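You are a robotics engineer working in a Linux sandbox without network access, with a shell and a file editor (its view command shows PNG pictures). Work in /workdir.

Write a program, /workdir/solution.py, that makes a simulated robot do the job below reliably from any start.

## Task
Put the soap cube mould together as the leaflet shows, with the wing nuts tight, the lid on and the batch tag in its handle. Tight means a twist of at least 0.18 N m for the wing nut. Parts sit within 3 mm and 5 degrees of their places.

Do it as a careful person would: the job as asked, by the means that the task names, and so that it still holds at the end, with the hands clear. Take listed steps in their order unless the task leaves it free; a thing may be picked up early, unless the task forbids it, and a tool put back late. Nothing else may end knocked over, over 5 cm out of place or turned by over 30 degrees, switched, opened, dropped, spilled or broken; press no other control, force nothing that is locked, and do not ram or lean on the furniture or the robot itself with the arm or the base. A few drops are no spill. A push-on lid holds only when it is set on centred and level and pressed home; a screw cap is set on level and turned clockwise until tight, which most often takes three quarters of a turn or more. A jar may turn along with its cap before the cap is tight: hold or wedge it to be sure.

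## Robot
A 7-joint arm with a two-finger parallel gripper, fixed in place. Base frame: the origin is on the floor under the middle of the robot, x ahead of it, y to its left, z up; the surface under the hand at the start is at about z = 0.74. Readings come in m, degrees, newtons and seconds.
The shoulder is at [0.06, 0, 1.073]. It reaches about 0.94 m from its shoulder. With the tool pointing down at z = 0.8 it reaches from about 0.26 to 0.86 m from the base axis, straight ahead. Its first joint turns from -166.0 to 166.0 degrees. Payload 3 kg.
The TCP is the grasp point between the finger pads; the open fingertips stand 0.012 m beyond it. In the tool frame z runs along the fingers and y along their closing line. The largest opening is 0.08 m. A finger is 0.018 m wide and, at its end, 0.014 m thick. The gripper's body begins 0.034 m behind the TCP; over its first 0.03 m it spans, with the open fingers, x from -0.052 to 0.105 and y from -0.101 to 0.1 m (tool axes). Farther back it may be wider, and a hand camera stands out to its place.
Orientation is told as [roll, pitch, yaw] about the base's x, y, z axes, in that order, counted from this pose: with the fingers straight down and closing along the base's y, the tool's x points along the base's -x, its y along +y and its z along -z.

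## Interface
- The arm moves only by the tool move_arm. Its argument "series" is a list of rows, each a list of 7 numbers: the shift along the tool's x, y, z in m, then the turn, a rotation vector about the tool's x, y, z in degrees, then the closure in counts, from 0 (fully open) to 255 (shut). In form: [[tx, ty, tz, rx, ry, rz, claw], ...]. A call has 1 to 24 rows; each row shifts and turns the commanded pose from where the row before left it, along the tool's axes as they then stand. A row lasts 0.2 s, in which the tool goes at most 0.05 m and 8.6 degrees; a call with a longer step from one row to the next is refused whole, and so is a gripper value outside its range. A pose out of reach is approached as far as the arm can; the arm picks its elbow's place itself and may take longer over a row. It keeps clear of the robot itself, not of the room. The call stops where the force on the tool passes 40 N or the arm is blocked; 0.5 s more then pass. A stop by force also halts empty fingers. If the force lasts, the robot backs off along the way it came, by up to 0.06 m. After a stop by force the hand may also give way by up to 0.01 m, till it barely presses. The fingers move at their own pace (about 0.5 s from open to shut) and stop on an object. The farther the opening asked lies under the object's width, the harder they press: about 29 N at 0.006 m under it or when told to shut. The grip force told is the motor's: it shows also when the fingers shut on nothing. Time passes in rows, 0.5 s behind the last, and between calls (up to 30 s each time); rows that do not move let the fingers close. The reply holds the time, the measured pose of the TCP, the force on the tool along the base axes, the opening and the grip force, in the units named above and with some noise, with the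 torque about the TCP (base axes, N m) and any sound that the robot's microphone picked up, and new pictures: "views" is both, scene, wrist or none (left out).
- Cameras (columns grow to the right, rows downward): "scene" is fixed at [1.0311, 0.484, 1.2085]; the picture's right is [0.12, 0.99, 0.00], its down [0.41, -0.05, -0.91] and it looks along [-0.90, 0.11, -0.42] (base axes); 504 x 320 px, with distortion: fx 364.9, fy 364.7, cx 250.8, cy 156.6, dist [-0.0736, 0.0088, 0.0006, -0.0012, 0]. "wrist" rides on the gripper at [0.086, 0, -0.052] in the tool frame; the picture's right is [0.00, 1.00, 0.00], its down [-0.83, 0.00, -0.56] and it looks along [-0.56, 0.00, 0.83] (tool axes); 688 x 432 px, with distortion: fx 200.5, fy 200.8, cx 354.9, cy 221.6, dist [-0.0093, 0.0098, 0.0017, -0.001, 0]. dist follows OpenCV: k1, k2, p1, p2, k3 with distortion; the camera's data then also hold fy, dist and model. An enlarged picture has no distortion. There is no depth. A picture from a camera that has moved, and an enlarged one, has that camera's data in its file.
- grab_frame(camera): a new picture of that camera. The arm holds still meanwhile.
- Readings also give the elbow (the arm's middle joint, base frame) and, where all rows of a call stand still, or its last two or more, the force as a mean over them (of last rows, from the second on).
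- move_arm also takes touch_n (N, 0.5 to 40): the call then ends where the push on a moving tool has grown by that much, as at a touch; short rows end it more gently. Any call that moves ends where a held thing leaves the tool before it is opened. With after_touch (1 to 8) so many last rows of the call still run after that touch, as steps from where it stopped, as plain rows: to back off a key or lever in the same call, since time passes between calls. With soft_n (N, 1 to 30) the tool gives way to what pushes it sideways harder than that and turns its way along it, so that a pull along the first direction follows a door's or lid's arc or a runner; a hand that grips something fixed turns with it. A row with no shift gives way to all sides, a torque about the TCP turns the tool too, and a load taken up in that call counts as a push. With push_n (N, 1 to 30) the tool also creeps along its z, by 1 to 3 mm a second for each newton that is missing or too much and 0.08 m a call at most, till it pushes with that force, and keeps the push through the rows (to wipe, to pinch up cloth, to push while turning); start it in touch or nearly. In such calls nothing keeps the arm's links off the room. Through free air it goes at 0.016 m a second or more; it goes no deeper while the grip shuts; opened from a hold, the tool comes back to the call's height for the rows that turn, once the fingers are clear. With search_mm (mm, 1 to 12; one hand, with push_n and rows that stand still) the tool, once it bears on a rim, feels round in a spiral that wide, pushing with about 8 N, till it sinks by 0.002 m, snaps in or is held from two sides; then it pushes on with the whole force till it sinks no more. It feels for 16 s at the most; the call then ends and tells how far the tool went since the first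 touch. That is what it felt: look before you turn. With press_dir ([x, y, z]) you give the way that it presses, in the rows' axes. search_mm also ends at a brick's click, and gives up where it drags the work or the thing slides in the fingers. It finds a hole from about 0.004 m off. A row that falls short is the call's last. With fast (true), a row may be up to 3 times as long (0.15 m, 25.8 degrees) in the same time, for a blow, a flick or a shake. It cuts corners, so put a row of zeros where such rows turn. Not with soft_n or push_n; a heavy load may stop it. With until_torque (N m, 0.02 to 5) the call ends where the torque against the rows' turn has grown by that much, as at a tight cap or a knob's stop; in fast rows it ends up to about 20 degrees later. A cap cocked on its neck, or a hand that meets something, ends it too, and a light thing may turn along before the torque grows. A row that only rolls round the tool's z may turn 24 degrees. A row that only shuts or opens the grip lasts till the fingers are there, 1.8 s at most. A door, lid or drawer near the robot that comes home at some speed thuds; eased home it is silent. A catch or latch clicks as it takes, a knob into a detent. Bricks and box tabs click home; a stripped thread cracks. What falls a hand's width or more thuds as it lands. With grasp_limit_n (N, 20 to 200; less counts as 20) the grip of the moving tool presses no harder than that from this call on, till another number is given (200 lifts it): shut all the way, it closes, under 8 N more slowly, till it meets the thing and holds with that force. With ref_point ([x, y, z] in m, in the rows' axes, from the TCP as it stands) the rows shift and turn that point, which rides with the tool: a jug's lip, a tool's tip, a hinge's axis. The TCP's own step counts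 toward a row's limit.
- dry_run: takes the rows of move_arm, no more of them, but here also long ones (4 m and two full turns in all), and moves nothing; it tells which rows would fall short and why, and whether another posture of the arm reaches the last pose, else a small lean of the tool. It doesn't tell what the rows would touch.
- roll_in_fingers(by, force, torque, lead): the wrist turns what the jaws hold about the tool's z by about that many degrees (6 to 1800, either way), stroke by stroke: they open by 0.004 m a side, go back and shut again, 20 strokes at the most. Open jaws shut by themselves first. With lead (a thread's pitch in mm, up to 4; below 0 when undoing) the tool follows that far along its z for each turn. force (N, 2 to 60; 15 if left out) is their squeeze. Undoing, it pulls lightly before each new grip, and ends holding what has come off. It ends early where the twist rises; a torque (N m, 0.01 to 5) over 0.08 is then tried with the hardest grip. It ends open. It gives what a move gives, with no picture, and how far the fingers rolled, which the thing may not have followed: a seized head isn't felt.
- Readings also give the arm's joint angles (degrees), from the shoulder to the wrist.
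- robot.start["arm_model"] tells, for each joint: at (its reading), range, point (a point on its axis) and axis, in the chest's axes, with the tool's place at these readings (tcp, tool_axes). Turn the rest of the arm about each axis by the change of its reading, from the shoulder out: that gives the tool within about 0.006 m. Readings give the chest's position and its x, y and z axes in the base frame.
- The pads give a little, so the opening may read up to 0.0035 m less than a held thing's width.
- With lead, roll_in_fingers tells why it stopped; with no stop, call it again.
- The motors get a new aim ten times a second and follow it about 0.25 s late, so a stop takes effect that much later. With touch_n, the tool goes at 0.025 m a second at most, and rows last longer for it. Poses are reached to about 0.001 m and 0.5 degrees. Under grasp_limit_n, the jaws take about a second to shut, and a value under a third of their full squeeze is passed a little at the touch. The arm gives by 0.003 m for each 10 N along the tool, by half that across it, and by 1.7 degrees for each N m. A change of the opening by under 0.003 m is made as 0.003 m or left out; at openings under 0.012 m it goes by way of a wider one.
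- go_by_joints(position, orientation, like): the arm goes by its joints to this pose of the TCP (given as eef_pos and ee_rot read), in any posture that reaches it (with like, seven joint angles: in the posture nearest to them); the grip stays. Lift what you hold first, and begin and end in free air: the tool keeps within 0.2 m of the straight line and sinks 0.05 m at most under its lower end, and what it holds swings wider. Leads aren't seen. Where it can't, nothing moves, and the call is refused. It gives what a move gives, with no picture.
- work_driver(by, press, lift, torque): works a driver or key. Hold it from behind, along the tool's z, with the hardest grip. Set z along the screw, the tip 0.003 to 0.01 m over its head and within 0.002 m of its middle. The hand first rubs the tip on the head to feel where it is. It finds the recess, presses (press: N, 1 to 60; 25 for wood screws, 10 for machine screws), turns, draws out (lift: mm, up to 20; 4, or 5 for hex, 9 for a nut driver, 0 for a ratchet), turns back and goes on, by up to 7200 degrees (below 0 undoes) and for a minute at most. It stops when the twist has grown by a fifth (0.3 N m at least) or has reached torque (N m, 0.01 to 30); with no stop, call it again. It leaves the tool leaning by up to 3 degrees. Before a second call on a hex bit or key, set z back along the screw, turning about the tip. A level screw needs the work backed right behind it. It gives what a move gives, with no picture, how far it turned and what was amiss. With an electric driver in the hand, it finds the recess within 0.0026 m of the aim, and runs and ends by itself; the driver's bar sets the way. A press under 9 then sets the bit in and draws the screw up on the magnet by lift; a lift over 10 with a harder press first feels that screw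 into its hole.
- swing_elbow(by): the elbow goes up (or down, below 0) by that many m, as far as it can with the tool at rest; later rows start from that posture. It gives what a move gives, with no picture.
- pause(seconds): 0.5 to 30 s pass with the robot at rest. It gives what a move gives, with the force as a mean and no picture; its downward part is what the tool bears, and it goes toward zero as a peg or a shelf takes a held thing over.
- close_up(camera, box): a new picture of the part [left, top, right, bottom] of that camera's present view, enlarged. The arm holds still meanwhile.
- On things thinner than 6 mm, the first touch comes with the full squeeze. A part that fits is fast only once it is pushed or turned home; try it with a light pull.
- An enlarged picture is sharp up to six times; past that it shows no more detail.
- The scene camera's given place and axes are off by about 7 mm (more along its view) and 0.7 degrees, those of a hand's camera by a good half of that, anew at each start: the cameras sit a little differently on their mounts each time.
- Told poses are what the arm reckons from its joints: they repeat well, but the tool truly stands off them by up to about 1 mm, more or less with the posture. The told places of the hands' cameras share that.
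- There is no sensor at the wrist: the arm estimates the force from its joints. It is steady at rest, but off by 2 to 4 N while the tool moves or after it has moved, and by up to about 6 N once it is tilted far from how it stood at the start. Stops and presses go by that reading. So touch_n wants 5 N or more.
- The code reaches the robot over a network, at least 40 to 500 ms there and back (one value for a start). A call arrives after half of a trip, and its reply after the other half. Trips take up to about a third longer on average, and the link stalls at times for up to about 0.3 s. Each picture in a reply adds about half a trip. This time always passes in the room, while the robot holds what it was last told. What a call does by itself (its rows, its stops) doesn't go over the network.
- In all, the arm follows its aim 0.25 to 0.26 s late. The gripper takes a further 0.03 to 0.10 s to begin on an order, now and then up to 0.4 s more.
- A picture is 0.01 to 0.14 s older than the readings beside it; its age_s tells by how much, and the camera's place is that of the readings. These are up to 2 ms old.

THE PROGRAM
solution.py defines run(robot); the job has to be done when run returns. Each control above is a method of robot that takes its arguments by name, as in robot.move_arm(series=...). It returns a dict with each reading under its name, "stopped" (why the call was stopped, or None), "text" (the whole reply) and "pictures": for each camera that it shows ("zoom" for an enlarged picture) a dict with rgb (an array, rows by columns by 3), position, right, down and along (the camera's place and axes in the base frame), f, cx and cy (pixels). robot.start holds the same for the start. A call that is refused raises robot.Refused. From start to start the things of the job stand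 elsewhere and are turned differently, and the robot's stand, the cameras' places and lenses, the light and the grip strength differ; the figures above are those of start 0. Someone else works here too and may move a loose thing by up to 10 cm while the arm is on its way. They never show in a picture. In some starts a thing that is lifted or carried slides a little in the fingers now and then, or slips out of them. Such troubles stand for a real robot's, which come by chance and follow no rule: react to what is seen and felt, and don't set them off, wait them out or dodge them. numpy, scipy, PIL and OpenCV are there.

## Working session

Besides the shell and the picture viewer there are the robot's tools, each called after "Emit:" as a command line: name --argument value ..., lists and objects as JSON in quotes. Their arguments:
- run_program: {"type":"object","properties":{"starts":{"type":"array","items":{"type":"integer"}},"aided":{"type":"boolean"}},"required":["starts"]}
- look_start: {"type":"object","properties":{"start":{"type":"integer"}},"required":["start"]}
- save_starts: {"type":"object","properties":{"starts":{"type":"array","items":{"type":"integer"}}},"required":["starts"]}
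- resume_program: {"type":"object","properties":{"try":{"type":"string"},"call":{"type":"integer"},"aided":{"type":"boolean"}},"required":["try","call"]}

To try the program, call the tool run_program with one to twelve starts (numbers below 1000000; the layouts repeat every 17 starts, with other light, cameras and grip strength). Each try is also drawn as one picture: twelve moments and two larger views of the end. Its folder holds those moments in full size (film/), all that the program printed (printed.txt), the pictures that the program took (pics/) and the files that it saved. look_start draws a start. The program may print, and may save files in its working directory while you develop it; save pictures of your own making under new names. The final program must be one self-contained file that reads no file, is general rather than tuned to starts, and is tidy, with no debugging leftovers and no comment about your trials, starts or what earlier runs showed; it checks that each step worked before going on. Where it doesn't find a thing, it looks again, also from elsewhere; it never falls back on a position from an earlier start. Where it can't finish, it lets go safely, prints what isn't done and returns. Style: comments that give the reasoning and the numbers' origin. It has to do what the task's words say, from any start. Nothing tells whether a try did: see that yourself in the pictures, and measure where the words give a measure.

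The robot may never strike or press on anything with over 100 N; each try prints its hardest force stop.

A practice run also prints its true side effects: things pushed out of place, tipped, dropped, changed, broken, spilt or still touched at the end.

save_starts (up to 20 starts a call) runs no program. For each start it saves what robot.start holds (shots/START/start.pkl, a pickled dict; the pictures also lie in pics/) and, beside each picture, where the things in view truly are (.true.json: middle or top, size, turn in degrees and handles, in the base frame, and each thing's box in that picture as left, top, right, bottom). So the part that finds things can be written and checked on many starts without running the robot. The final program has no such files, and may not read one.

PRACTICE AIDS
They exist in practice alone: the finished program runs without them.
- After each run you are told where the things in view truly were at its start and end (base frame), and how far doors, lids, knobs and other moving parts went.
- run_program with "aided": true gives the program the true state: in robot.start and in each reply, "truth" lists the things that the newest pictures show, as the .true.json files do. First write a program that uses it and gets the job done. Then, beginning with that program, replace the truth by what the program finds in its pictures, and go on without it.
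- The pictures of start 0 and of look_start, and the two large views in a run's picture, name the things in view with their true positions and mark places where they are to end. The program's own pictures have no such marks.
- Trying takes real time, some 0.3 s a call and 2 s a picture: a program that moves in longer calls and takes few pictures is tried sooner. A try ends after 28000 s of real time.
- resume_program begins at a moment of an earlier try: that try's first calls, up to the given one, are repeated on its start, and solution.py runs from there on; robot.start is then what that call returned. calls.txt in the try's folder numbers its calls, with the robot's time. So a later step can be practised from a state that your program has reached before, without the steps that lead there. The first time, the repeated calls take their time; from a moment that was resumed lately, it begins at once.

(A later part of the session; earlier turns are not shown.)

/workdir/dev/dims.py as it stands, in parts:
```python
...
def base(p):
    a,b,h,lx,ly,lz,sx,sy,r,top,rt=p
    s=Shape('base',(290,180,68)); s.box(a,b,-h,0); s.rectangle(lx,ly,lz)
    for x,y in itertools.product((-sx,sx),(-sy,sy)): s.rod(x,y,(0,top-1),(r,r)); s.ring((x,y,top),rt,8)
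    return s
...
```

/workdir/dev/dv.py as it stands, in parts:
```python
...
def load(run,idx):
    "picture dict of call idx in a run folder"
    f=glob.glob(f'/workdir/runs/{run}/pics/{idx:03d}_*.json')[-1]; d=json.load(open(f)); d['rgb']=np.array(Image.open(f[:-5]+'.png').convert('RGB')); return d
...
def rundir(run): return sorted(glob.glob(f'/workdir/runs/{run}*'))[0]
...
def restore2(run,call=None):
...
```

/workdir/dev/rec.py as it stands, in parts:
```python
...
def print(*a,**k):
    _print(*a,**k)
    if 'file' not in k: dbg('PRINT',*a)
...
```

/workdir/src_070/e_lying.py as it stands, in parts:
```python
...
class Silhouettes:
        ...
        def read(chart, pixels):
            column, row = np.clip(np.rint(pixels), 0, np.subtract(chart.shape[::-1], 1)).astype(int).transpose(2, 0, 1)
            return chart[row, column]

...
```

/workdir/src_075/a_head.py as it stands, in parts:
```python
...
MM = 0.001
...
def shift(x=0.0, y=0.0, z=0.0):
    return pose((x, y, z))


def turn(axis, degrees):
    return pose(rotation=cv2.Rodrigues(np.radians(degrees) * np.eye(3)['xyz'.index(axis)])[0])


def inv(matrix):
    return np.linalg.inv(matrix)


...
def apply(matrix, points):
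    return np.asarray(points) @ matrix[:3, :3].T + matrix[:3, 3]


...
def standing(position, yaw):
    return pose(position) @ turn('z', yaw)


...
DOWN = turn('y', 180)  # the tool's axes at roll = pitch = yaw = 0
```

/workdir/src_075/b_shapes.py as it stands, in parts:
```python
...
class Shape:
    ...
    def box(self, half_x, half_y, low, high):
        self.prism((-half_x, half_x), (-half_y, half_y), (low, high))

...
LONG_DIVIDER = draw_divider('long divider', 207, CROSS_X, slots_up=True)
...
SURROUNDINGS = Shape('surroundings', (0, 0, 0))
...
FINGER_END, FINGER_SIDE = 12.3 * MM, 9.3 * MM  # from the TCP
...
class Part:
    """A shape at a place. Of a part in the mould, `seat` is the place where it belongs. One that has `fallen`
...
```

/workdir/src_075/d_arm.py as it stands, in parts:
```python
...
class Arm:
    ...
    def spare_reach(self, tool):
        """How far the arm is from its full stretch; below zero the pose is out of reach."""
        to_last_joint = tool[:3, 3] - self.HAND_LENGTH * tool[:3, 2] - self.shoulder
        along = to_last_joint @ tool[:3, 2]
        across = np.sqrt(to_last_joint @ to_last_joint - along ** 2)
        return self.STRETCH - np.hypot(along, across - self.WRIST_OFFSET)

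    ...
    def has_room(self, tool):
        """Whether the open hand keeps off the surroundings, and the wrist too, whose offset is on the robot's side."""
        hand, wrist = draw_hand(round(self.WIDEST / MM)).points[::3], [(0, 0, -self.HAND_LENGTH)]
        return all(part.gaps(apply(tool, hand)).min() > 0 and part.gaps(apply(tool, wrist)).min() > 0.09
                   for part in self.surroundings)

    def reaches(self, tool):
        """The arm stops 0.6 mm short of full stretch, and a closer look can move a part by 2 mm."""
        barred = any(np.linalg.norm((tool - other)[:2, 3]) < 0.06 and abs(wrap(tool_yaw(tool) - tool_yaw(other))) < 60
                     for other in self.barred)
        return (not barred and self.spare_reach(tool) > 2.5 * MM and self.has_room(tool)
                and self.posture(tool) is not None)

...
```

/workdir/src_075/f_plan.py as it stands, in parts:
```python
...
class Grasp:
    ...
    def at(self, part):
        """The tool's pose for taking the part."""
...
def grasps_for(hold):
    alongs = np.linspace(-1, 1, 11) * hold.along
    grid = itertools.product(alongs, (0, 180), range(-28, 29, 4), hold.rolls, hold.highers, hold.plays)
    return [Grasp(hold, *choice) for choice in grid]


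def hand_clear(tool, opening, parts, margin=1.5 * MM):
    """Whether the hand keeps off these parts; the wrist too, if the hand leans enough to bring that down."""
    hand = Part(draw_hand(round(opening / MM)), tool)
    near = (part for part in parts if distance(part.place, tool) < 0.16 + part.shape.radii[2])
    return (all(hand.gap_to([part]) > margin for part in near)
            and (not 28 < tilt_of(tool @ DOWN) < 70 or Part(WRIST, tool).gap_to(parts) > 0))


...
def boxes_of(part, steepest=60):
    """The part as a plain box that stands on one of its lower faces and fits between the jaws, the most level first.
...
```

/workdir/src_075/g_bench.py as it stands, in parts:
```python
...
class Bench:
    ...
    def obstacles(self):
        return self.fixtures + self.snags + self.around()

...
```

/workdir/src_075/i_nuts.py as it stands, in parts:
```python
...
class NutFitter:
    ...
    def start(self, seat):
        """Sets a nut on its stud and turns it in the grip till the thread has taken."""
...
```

View /workdir/m2.png

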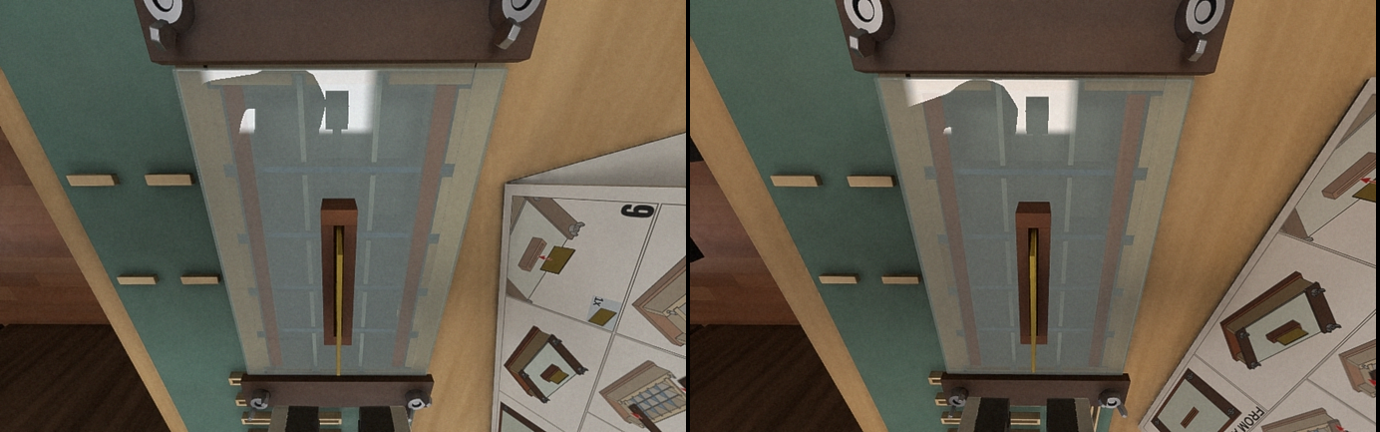

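Emit:
resume_program --try "075_start184" --call 196

```text
start 184: the program ran to its end; ended at 314 s after 2 calls; force stops 0; side effects: wj mould long0 is still touched; picture: runs/076_start184/film.png
truly, at the start (base frame, m): cube mould base middle [0.165, 0.72, 0.793], turned 0.0 degrees; long mould wall middle [-0.115, 0.615, 0.774], turned 0.0 degrees; short mould wall middle [0.52, 0.655, 0.774], turned -90.0 degrees; long divider middle [0.46, 0.8, 0.771], turned 0.0 degrees; clamp bar middle [0.165, 0.585, 0.762], turned 90.0 degrees; long mould wall middle [-0.115, 0.56, 0.774], turned 180.0 degrees; short mould wall middle [0.565, 0.655, 0.774], turned 90.0 degrees; long divider middle [0.46, 0.758, 0.771], turned 0.0 degrees; clamp bar middle [0.165, 0.523, 0.762], turned 90.0 degrees; short divider middle [0.35, 0.655, 0.771], turned 90.0 degrees; short divider middle [0.391, 0.655, 0.771], turned 90.0 degrees; short divider middle [0.432, 0.655, 0.771], turned 90.0 degrees; short divider middle [0.473, 0.655, 0.771], turned 90.0 degrees; mould lid middle [-0.19, 0.776, 0.767], turned 131.0 degrees; batch tag middle [0.535, 0.54, 0.774], turned 0.0 degrees; wing nut middle [0.3, 0.545, 0.758], turned 90.0 degrees
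truly, at the end (base frame, m): cube mould base middle [0.165, 0.72, 0.793], turned 0.0 degrees; long mould wall middle [0.165, 0.79, 0.794], turned 0.0 degrees; short mould wall middle [0.271, 0.721, 0.794], turned -90.0 degrees; long divider middle [0.46, 0.797, 0.771], turned 0.0 degrees; clamp bar middle [0.165, 0.532, 0.772], turned 0.0 degrees; long mould wall middle [0.165, 0.65, 0.794], turned 180.0 degrees; short mould wall middle [0.06, 0.721, 0.794], turned 90.0 degrees; long divider middle [0.165, 0.742, 0.791], turned 0.0 degrees; clamp bar middle [0.165, 0.523, 0.762], turned 90.0 degrees; short divider middle [0.35, 0.655, 0.771], turned 90.0 degrees; short divider middle [0.391, 0.655, 0.771], turned 90.0 degrees; short divider middle [0.432, 0.655, 0.771], turned 90.0 degrees; short divider middle [0.473, 0.655, 0.771], turned 90.0 degrees; mould lid middle [-0.19, 0.776, 0.767], turned 131.0 degrees; batch tag middle [0.535, 0.54, 0.774], turned 0.0 degrees; wing nut middle [0.3, 0.545, 0.758], turned 90.0 degrees
t: 313.4
eef_pos: [0.3802, 0.7916, 0.7955]
ee_rot: [-12.9, 19.5, 175.6]
wrist_force: [0.5, 3.0, -0.4]
mean force: [0.58, 2.56, -0.55]
wrist_torque: [-0.21, -0.06, 0.15]
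gripper_width: 0.0022
gripper_force: 43.0
joint angles: [75.7, 78.7, -13.9, 38.2, -3.6, 46.7, -100.9]
elbow: [0.16, 0.3109, 1.057]
joints allow a turn about the tool's z of: [230.0, -110.0]
chest position: [-0.0, 0.0002, 1.073]
chest axes: [[1.0, 0.0, 0.0], [0.0, 1.0, -0.0001], [0.0, 0.0001, 1.0]]
```

Emit:
resume_program --try "075_start184" --call 197

```text
start 184: the program ran to its end; ended at 316 s after 2 calls; force stops 0; side effects: wj mould long0 is still touched; picture: runs/077_start184/film.png
truly, at the start (base frame, m): cube mould base middle [0.165, 0.72, 0.793], turned 0.0 degrees; long mould wall middle [-0.115, 0.615, 0.774], turned 0.0 degrees; short mould wall middle [0.52, 0.655, 0.774], turned -90.0 degrees; long divider middle [0.46, 0.8, 0.771], turned 0.0 degrees; clamp bar middle [0.165, 0.585, 0.762], turned 90.0 degrees; long mould wall middle [-0.115, 0.56, 0.774], turned 180.0 degrees; short mould wall middle [0.565, 0.655, 0.774], turned 90.0 degrees; long divider middle [0.46, 0.758, 0.771], turned 0.0 degrees; clamp bar middle [0.165, 0.523, 0.762], turned 90.0 degrees; short divider middle [0.35, 0.655, 0.771], turned 90.0 degrees; short divider middle [0.391, 0.655, 0.771], turned 90.0 degrees; short divider middle [0.432, 0.655, 0.771], turned 90.0 degrees; short divider middle [0.473, 0.655, 0.771], turned 90.0 degrees; mould lid middle [-0.19, 0.776, 0.767], turned 131.0 degrees; batch tag middle [0.535, 0.54, 0.774], turned 0.0 degrees; wing nut middle [0.3, 0.545, 0.758], turned 90.0 degrees
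truly, at the end (base frame, m): cube mould base middle [0.165, 0.72, 0.793], turned 0.0 degrees; long mould wall middle [0.165, 0.79, 0.794], turned 0.0 degrees; short mould wall middle [0.271, 0.721, 0.794], turned -90.0 degrees; long divider middle [0.459, 0.791, 0.795], turned 0.0 degrees; clamp bar middle [0.165, 0.532, 0.772], turned 0.0 degrees; long mould wall middle [0.165, 0.65, 0.794], turned 180.0 degrees; short mould wall middle [0.06, 0.721, 0.794], turned 90.0 degrees; long divider middle [0.165, 0.742, 0.791], turned 0.0 degrees; clamp bar middle [0.165, 0.523, 0.762], turned 90.0 degrees; short divider middle [0.35, 0.655, 0.771], turned 90.0 degrees; short divider middle [0.391, 0.655, 0.771], turned 90.0 degrees; short divider middle [0.432, 0.655, 0.771], turned 90.0 degrees; short divider middle [0.473, 0.655, 0.771], turned 90.0 degrees; mould lid middle [-0.19, 0.776, 0.767], turned 131.0 degrees; batch tag middle [0.535, 0.54, 0.774], turned 0.0 degrees; wing nut middle [0.3, 0.545, 0.758], turned 90.0 degrees
t: 314.9
eef_pos: [0.3793, 0.7859, 0.8189]
ee_rot: [-12.9, 19.5, 175.6]
wrist_force: [0.4, 0.8, -1.5]
wrist_torque: [-0.11, -0.05, 0.16]
gripper_width: 0.0022
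gripper_force: 43.3
joint angles: [76.8, 71.5, -13.8, 48.2, -4.1, 43.9, -101.0]
elbow: [0.1538, 0.3121, 1.097]
joints allow a turn about the tool's z of: [230.0, -110.0]
chest position: [-0.0, 0.0001, 1.073]
chest axes: [[1.0, 0.0, 0.0], [0.0, 1.0, 0.0], [0.0, 0.0, 1.0]]
```

```bash
cd /workdir && cp solution_075.py solution.py && ls runs/076*/pics runs/077*/pics
```

```text
runs/076_start184/pics:
229_wrist.json
229_wrist.png
230_zoom.json
230_zoom.png

runs/077_start184/pics:
231_wrist.json
231_wrist.png
232_zoom.json
232_zoom.png
```

```bash
cd /workdir && sed -n '196,210p' runs/075_start184/calls.txt; cat runs/075_start184/printed.txt | head -3; cat > solution.py <<'EOF'
def run(robot):
    print(robot.start['stopped'], robot.start['text'][:260])
EOF
```

```text
196 313.4 s move_arm
197 315.1 s move_arm
198 316.2 s move_arm
199 317.6 s move_arm
200 319.3 s move_arm
201 322.5 s go_by_joints
202 323.6 s move_arm
203 323.9 s close_up
204 329.1 s go_by_joints
205 330.3 s move_arm
206 330.5 s close_up
207 330.9 s close_up
208 336.5 s go_by_joints
209 337.6 s move_arm
210 338.2 s close_up
the fingers missed the long divider; looking again
the hand finds no room at the long divider; looking again
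the hand finds no room at the long divider; looking again
```

Emit:
resume_program --try "075_start184" --call 198

```text
start 184: the program ran to its end; ended at 316 s after 0 calls; force stops 0; side effects: wj mould long0 is still touched; picture: runs/078_start184/film.png
truly, at the start (base frame, m): cube mould base middle [0.165, 0.72, 0.793], turned 0.0 degrees; long mould wall middle [-0.115, 0.615, 0.774], turned 0.0 degrees; short mould wall middle [0.52, 0.655, 0.774], turned -90.0 degrees; long divider middle [0.46, 0.8, 0.771], turned 0.0 degrees; clamp bar middle [0.165, 0.585, 0.762], turned 90.0 degrees; long mould wall middle [-0.115, 0.56, 0.774], turned 180.0 degrees; short mould wall middle [0.565, 0.655, 0.774], turned 90.0 degrees; long divider middle [0.46, 0.758, 0.771], turned 0.0 degrees; clamp bar middle [0.165, 0.523, 0.762], turned 90.0 degrees; short divider middle [0.35, 0.655, 0.771], turned 90.0 degrees; short divider middle [0.391, 0.655, 0.771], turned 90.0 degrees; short divider middle [0.432, 0.655, 0.771], turned 90.0 degrees; short divider middle [0.473, 0.655, 0.771], turned 90.0 degrees; mould lid middle [-0.19, 0.776, 0.767], turned 131.0 degrees; batch tag middle [0.535, 0.54, 0.774], turned 0.0 degrees; wing nut middle [0.3, 0.545, 0.758], turned 90.0 degrees
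truly, at the end (base frame, m): cube mould base middle [0.165, 0.72, 0.793], turned 0.0 degrees; long mould wall middle [0.165, 0.79, 0.794], turned 0.0 degrees; short mould wall middle [0.271, 0.721, 0.794], turned -90.0 degrees; long divider middle [0.459, 0.78, 0.779], turned -10.0 degrees; clamp bar middle [0.165, 0.532, 0.772], turned 0.0 degrees; long mould wall middle [0.165, 0.65, 0.794], turned 180.0 degrees; short mould wall middle [0.06, 0.721, 0.794], turned 90.0 degrees; long divider middle [0.165, 0.742, 0.791], turned 0.0 degrees; clamp bar middle [0.165, 0.523, 0.762], turned 90.0 degrees; short divider middle [0.35, 0.655, 0.771], turned 90.0 degrees; short divider middle [0.391, 0.655, 0.771], turned 90.0 degrees; short divider middle [0.432, 0.655, 0.771], turned 90.0 degrees; short divider middle [0.473, 0.655, 0.771], turned 90.0 degrees; mould lid middle [-0.19, 0.776, 0.767], turned 131.0 degrees; batch tag middle [0.535, 0.54, 0.774], turned 0.0 degrees; wing nut middle [0.3, 0.545, 0.758], turned 90.0 degrees
None t: 316.1
eef_pos: [0.3794, 0.7859, 0.819]
ee_rot: [-12.9, 19.5, 175.6]
wrist_force: [0.4, 0.7, -1.1]
mean force: [0.42, 0.75, -1.15]
wrist_torque: [-0.11, -0.06, 0.16]
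gripper_width: 0.0143
gripper_force: 0.0
joint angles: [76.7, 71.5, -13.8, 48.1, -4.1, 43.9,
```

```bash
cd /workdir && cp solution_075.py solution.py; cat runs/077_start184/calls.txt | tail -5; cat runs/078_start184/calls.txt | tail -4
```

```text
195 312.2 s move_arm
196 313.4 s move_arm
197 314.9 s move_arm
198 315.2 s grab_frame
199 315.6 s close_up
195 312.2 s move_arm
196 313.4 s move_arm
197 314.9 s move_arm
198 316.1 s move_arm
```

```bash
cd /workdir && cat > dev/t100.py <<'EOF'
exec(open('/workdir/dev/dv.py').read())
S=pickle.load(open(rundir('069_start167')+'/states.pkl','rb')); k=max(c for c,v in S.items() if pickle.loads(v)['left']==13)
arm,bench,L=restore2('069_start167',k); arm.surroundings=[Part(SURROUNDINGS,bench.mat)]
print(arm.shoulder,bench.base[:3,3]); bench.loose=[p for p in bench.loose if p.shape is not LONG_DIVIDER]
def lying(x,y): return Part(LONG_DIVIDER,shift(x,y,bench.mat[2,3]+.0016)@turn('x',-90)@inv(LONG_DIVIDER.middle),fallen=True)
if __name__=='__main__':
  ob=bench.obstacles()
  for x,y in ((.459,.831),(.459,.845),(.43,.845),(.40,.845),(.37,.85)):
    part=lying(x,y); _,box,hold=next(boxes_of(part)); hold=hold._replace(plays=(11,7))
    G=[g for g in grasps_for(hold) if arm.spare_reach(g.at(box))>.0025]
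    R=[g for g in G if arm.has_room(g.at(box))]
    C=[g for g in R[::max(1,len(R)//150)] if hand_clear(g.at(box),g.opening,ob)]
    print(x,y,'reach',len(G),'room',len(R),'clear',len(C),[(round(g.along*1e3),g.pitch,g.roll,g.end) for g in C[:3]])
  part=lying(.459,.831); _,box,hold=next(boxes_of(part))
  top=[apply(box.place, box.shape.size*(a,0,1)) for a in (0,.2,-.2,.4,-.4)]
  P=[standing(p,yaw)@turn('y',lean)@shift(-np.sign(lean)*FINGER_SIDE,0,FINGER_END)@DOWN for p,lean,yaw in itertools.product(top,(0,12,-12,24,-24,36,-36),range(0,360,15))]
  print('presses',sum(arm.spare_reach(t)>.0025 for t in P),sum(arm.reaches(t) for t in P),sum(hand_clear(t,0,ob,MM) and arm.reaches(t) for t in P))
EOF
timeout 500 python3 dev/t100.py; grep -n "SURROUNDINGS" -B6 -A4 src/b_shapes.py | cut -c1-140
```

```text
[0.06 0.   1.07] [0.17 0.72 0.77]
0.459 0.831 reach 0 room 0 clear 0 []
0.459 0.845 reach 0 room 0 clear 0 []
0.43 0.845 reach 0 room 0 clear 0 []
0.4 0.845 reach 0 room 0 clear 0 []
0.37 0.85 reach 0 room 0 clear 0 []
presses 0 0 0
235-# The table, from a point on its front edge. Only 180 mm of that edge are drawn.
236-TABLE_SLAB = Shape('table', (2600, 1400, 0))
237-TABLE_SLAB.block((-1300, 300), (0, 700), (-150, 0))
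238-TABLE_SLAB.line((10, 0, 0), (190, 0, 0))
239-# What stands taller than the kit, from the mat under the base's middle: shelves at the table's left end (with 40 mm
240-# for the hand to swing), a counter with goods at its right one, and the leaflet, which leans back by 30 degrees.
241:SURROUNDINGS = Shape('surroundings', (0, 0, 0))
242:SURROUNDINGS.block((-2000, -600), (-2000, 2000), (-1000, 2000))
243:SURROUNDINGS.block((660, 2000), (-2000, 2000), (-1000, 55))
244:SURROUNDINGS.block((725, 2000), (-2000, 2000), (-1000, 2000))
245:SURROUNDINGS.solid([(x, y, z) for x in (-220, 260) for y, z in ((175, -9), (333, 265), (450, -9))])
246-FINGER_END, FINGER_SIDE = 12.3 * MM, 9.3 * MM  # from the TCP
247-FINGER_CORNERS = ((-FINGER_SIDE, 0, FINGER_END), (FINGER_SIDE, 0, FINGER_END))
248-
249-
```

```bash
cd /workdir && cmp solution.py runs/075_start189/solution.py && echo "identical to the tested file" && python3 -m py_compile solution.py && grep -n -i -E "truth|pickle|open\(|dbg|trial|earlier (run|start)|practice|start [0-9]|layout|TODO" solution.py; grep -n "print(" solution.py; grep -n -i "tight" solution.py | cut -c1-150; sed -n 1,32p solution.py
```

```text
identical to the tested file
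2563:def work(arm, bench, todo):
2566:    while todo:
2567:        seat = todo[0]
2590:            todo.pop(0)
2596:    todo = [*WALLS_AND_DIVIDERS, *BARS, *NUTS, *LID_AND_TAG]
2599:        work(arm, bench, todo)
2601:        print(f'Stopped: {trouble}. Not done: {", ".join(seat.shape.name for seat in todo)}.')
2581:            print(f'{trouble}; looking again')
2601:        print(f'Stopped: {trouble}. Not done: {", ".join(seat.shape.name for seat in todo)}.')
1482:        hold = hold._replace(plays=(*hold.plays, 7))  # in a tight place: what arm and camera may be off, to each side
2500:        tight, free_strokes = False, (height - 1.5 * MM) / (PITCH / 2)
2508:                tight = 'torque' in (arm.roll(36, pace=1.5, until_torque=self.TWIST) or '')
2514:        return tight
2528:        tight = False
2535:            if tight and height < MM:
2539:            tight = self.run_down(np.r_[nut.place[:2, 3], stud[2]], yaw_of(nut.place), height)
2540:        raise Trouble('a wing nut would not come tight')
"""Puts the soap cube mould together in the order of its leaflet.

The fits between the parts are about half a millimetre, finer than the cameras' told places and the
arm's told pose. So every part is described by its edges (sizes measured on the kit), the hand camera
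is calibrated on the mould's base, and before each insertion the held part and its seat are measured
in the same picture, where those errors cancel.

Lengths are in m and angles in degrees, except in the parts' drawings, which are in mm.
A pose is a 4 x 4 matrix in the robot's base frame.
"""
import collections
import contextlib
import functools
import itertools

import cv2
import numpy as np
from scipy import ndimage
from scipy.optimize import least_squares
from scipy.spatial import ConvexHull
from scipy.spatial.transform import Rotation

MM = 0.001
TABLE = 0.74  # the height of the table, as the task gives it


# ---------------------------------------------------------------------------------------- poses

def pose(position=(0, 0, 0), rotation=None):
    matrix = np.eye(4)
    matrix[:3, 3] = position
    if rotation is not None:
```

```bash
cd /workdir && grep -n -B2 "TWIST =" solution.py
```

```text
2276-    PLAY = 0.009       # m by which the jaws are wider than a nut that they come down on
2277-    BOUNCE = 0.12      # m that a nut may go after a fall from the height of travel
2278:    TWIST = 0.4        # N m: the 0.18 asked for, and the 0.2 by which the reading wanders in a turn
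```

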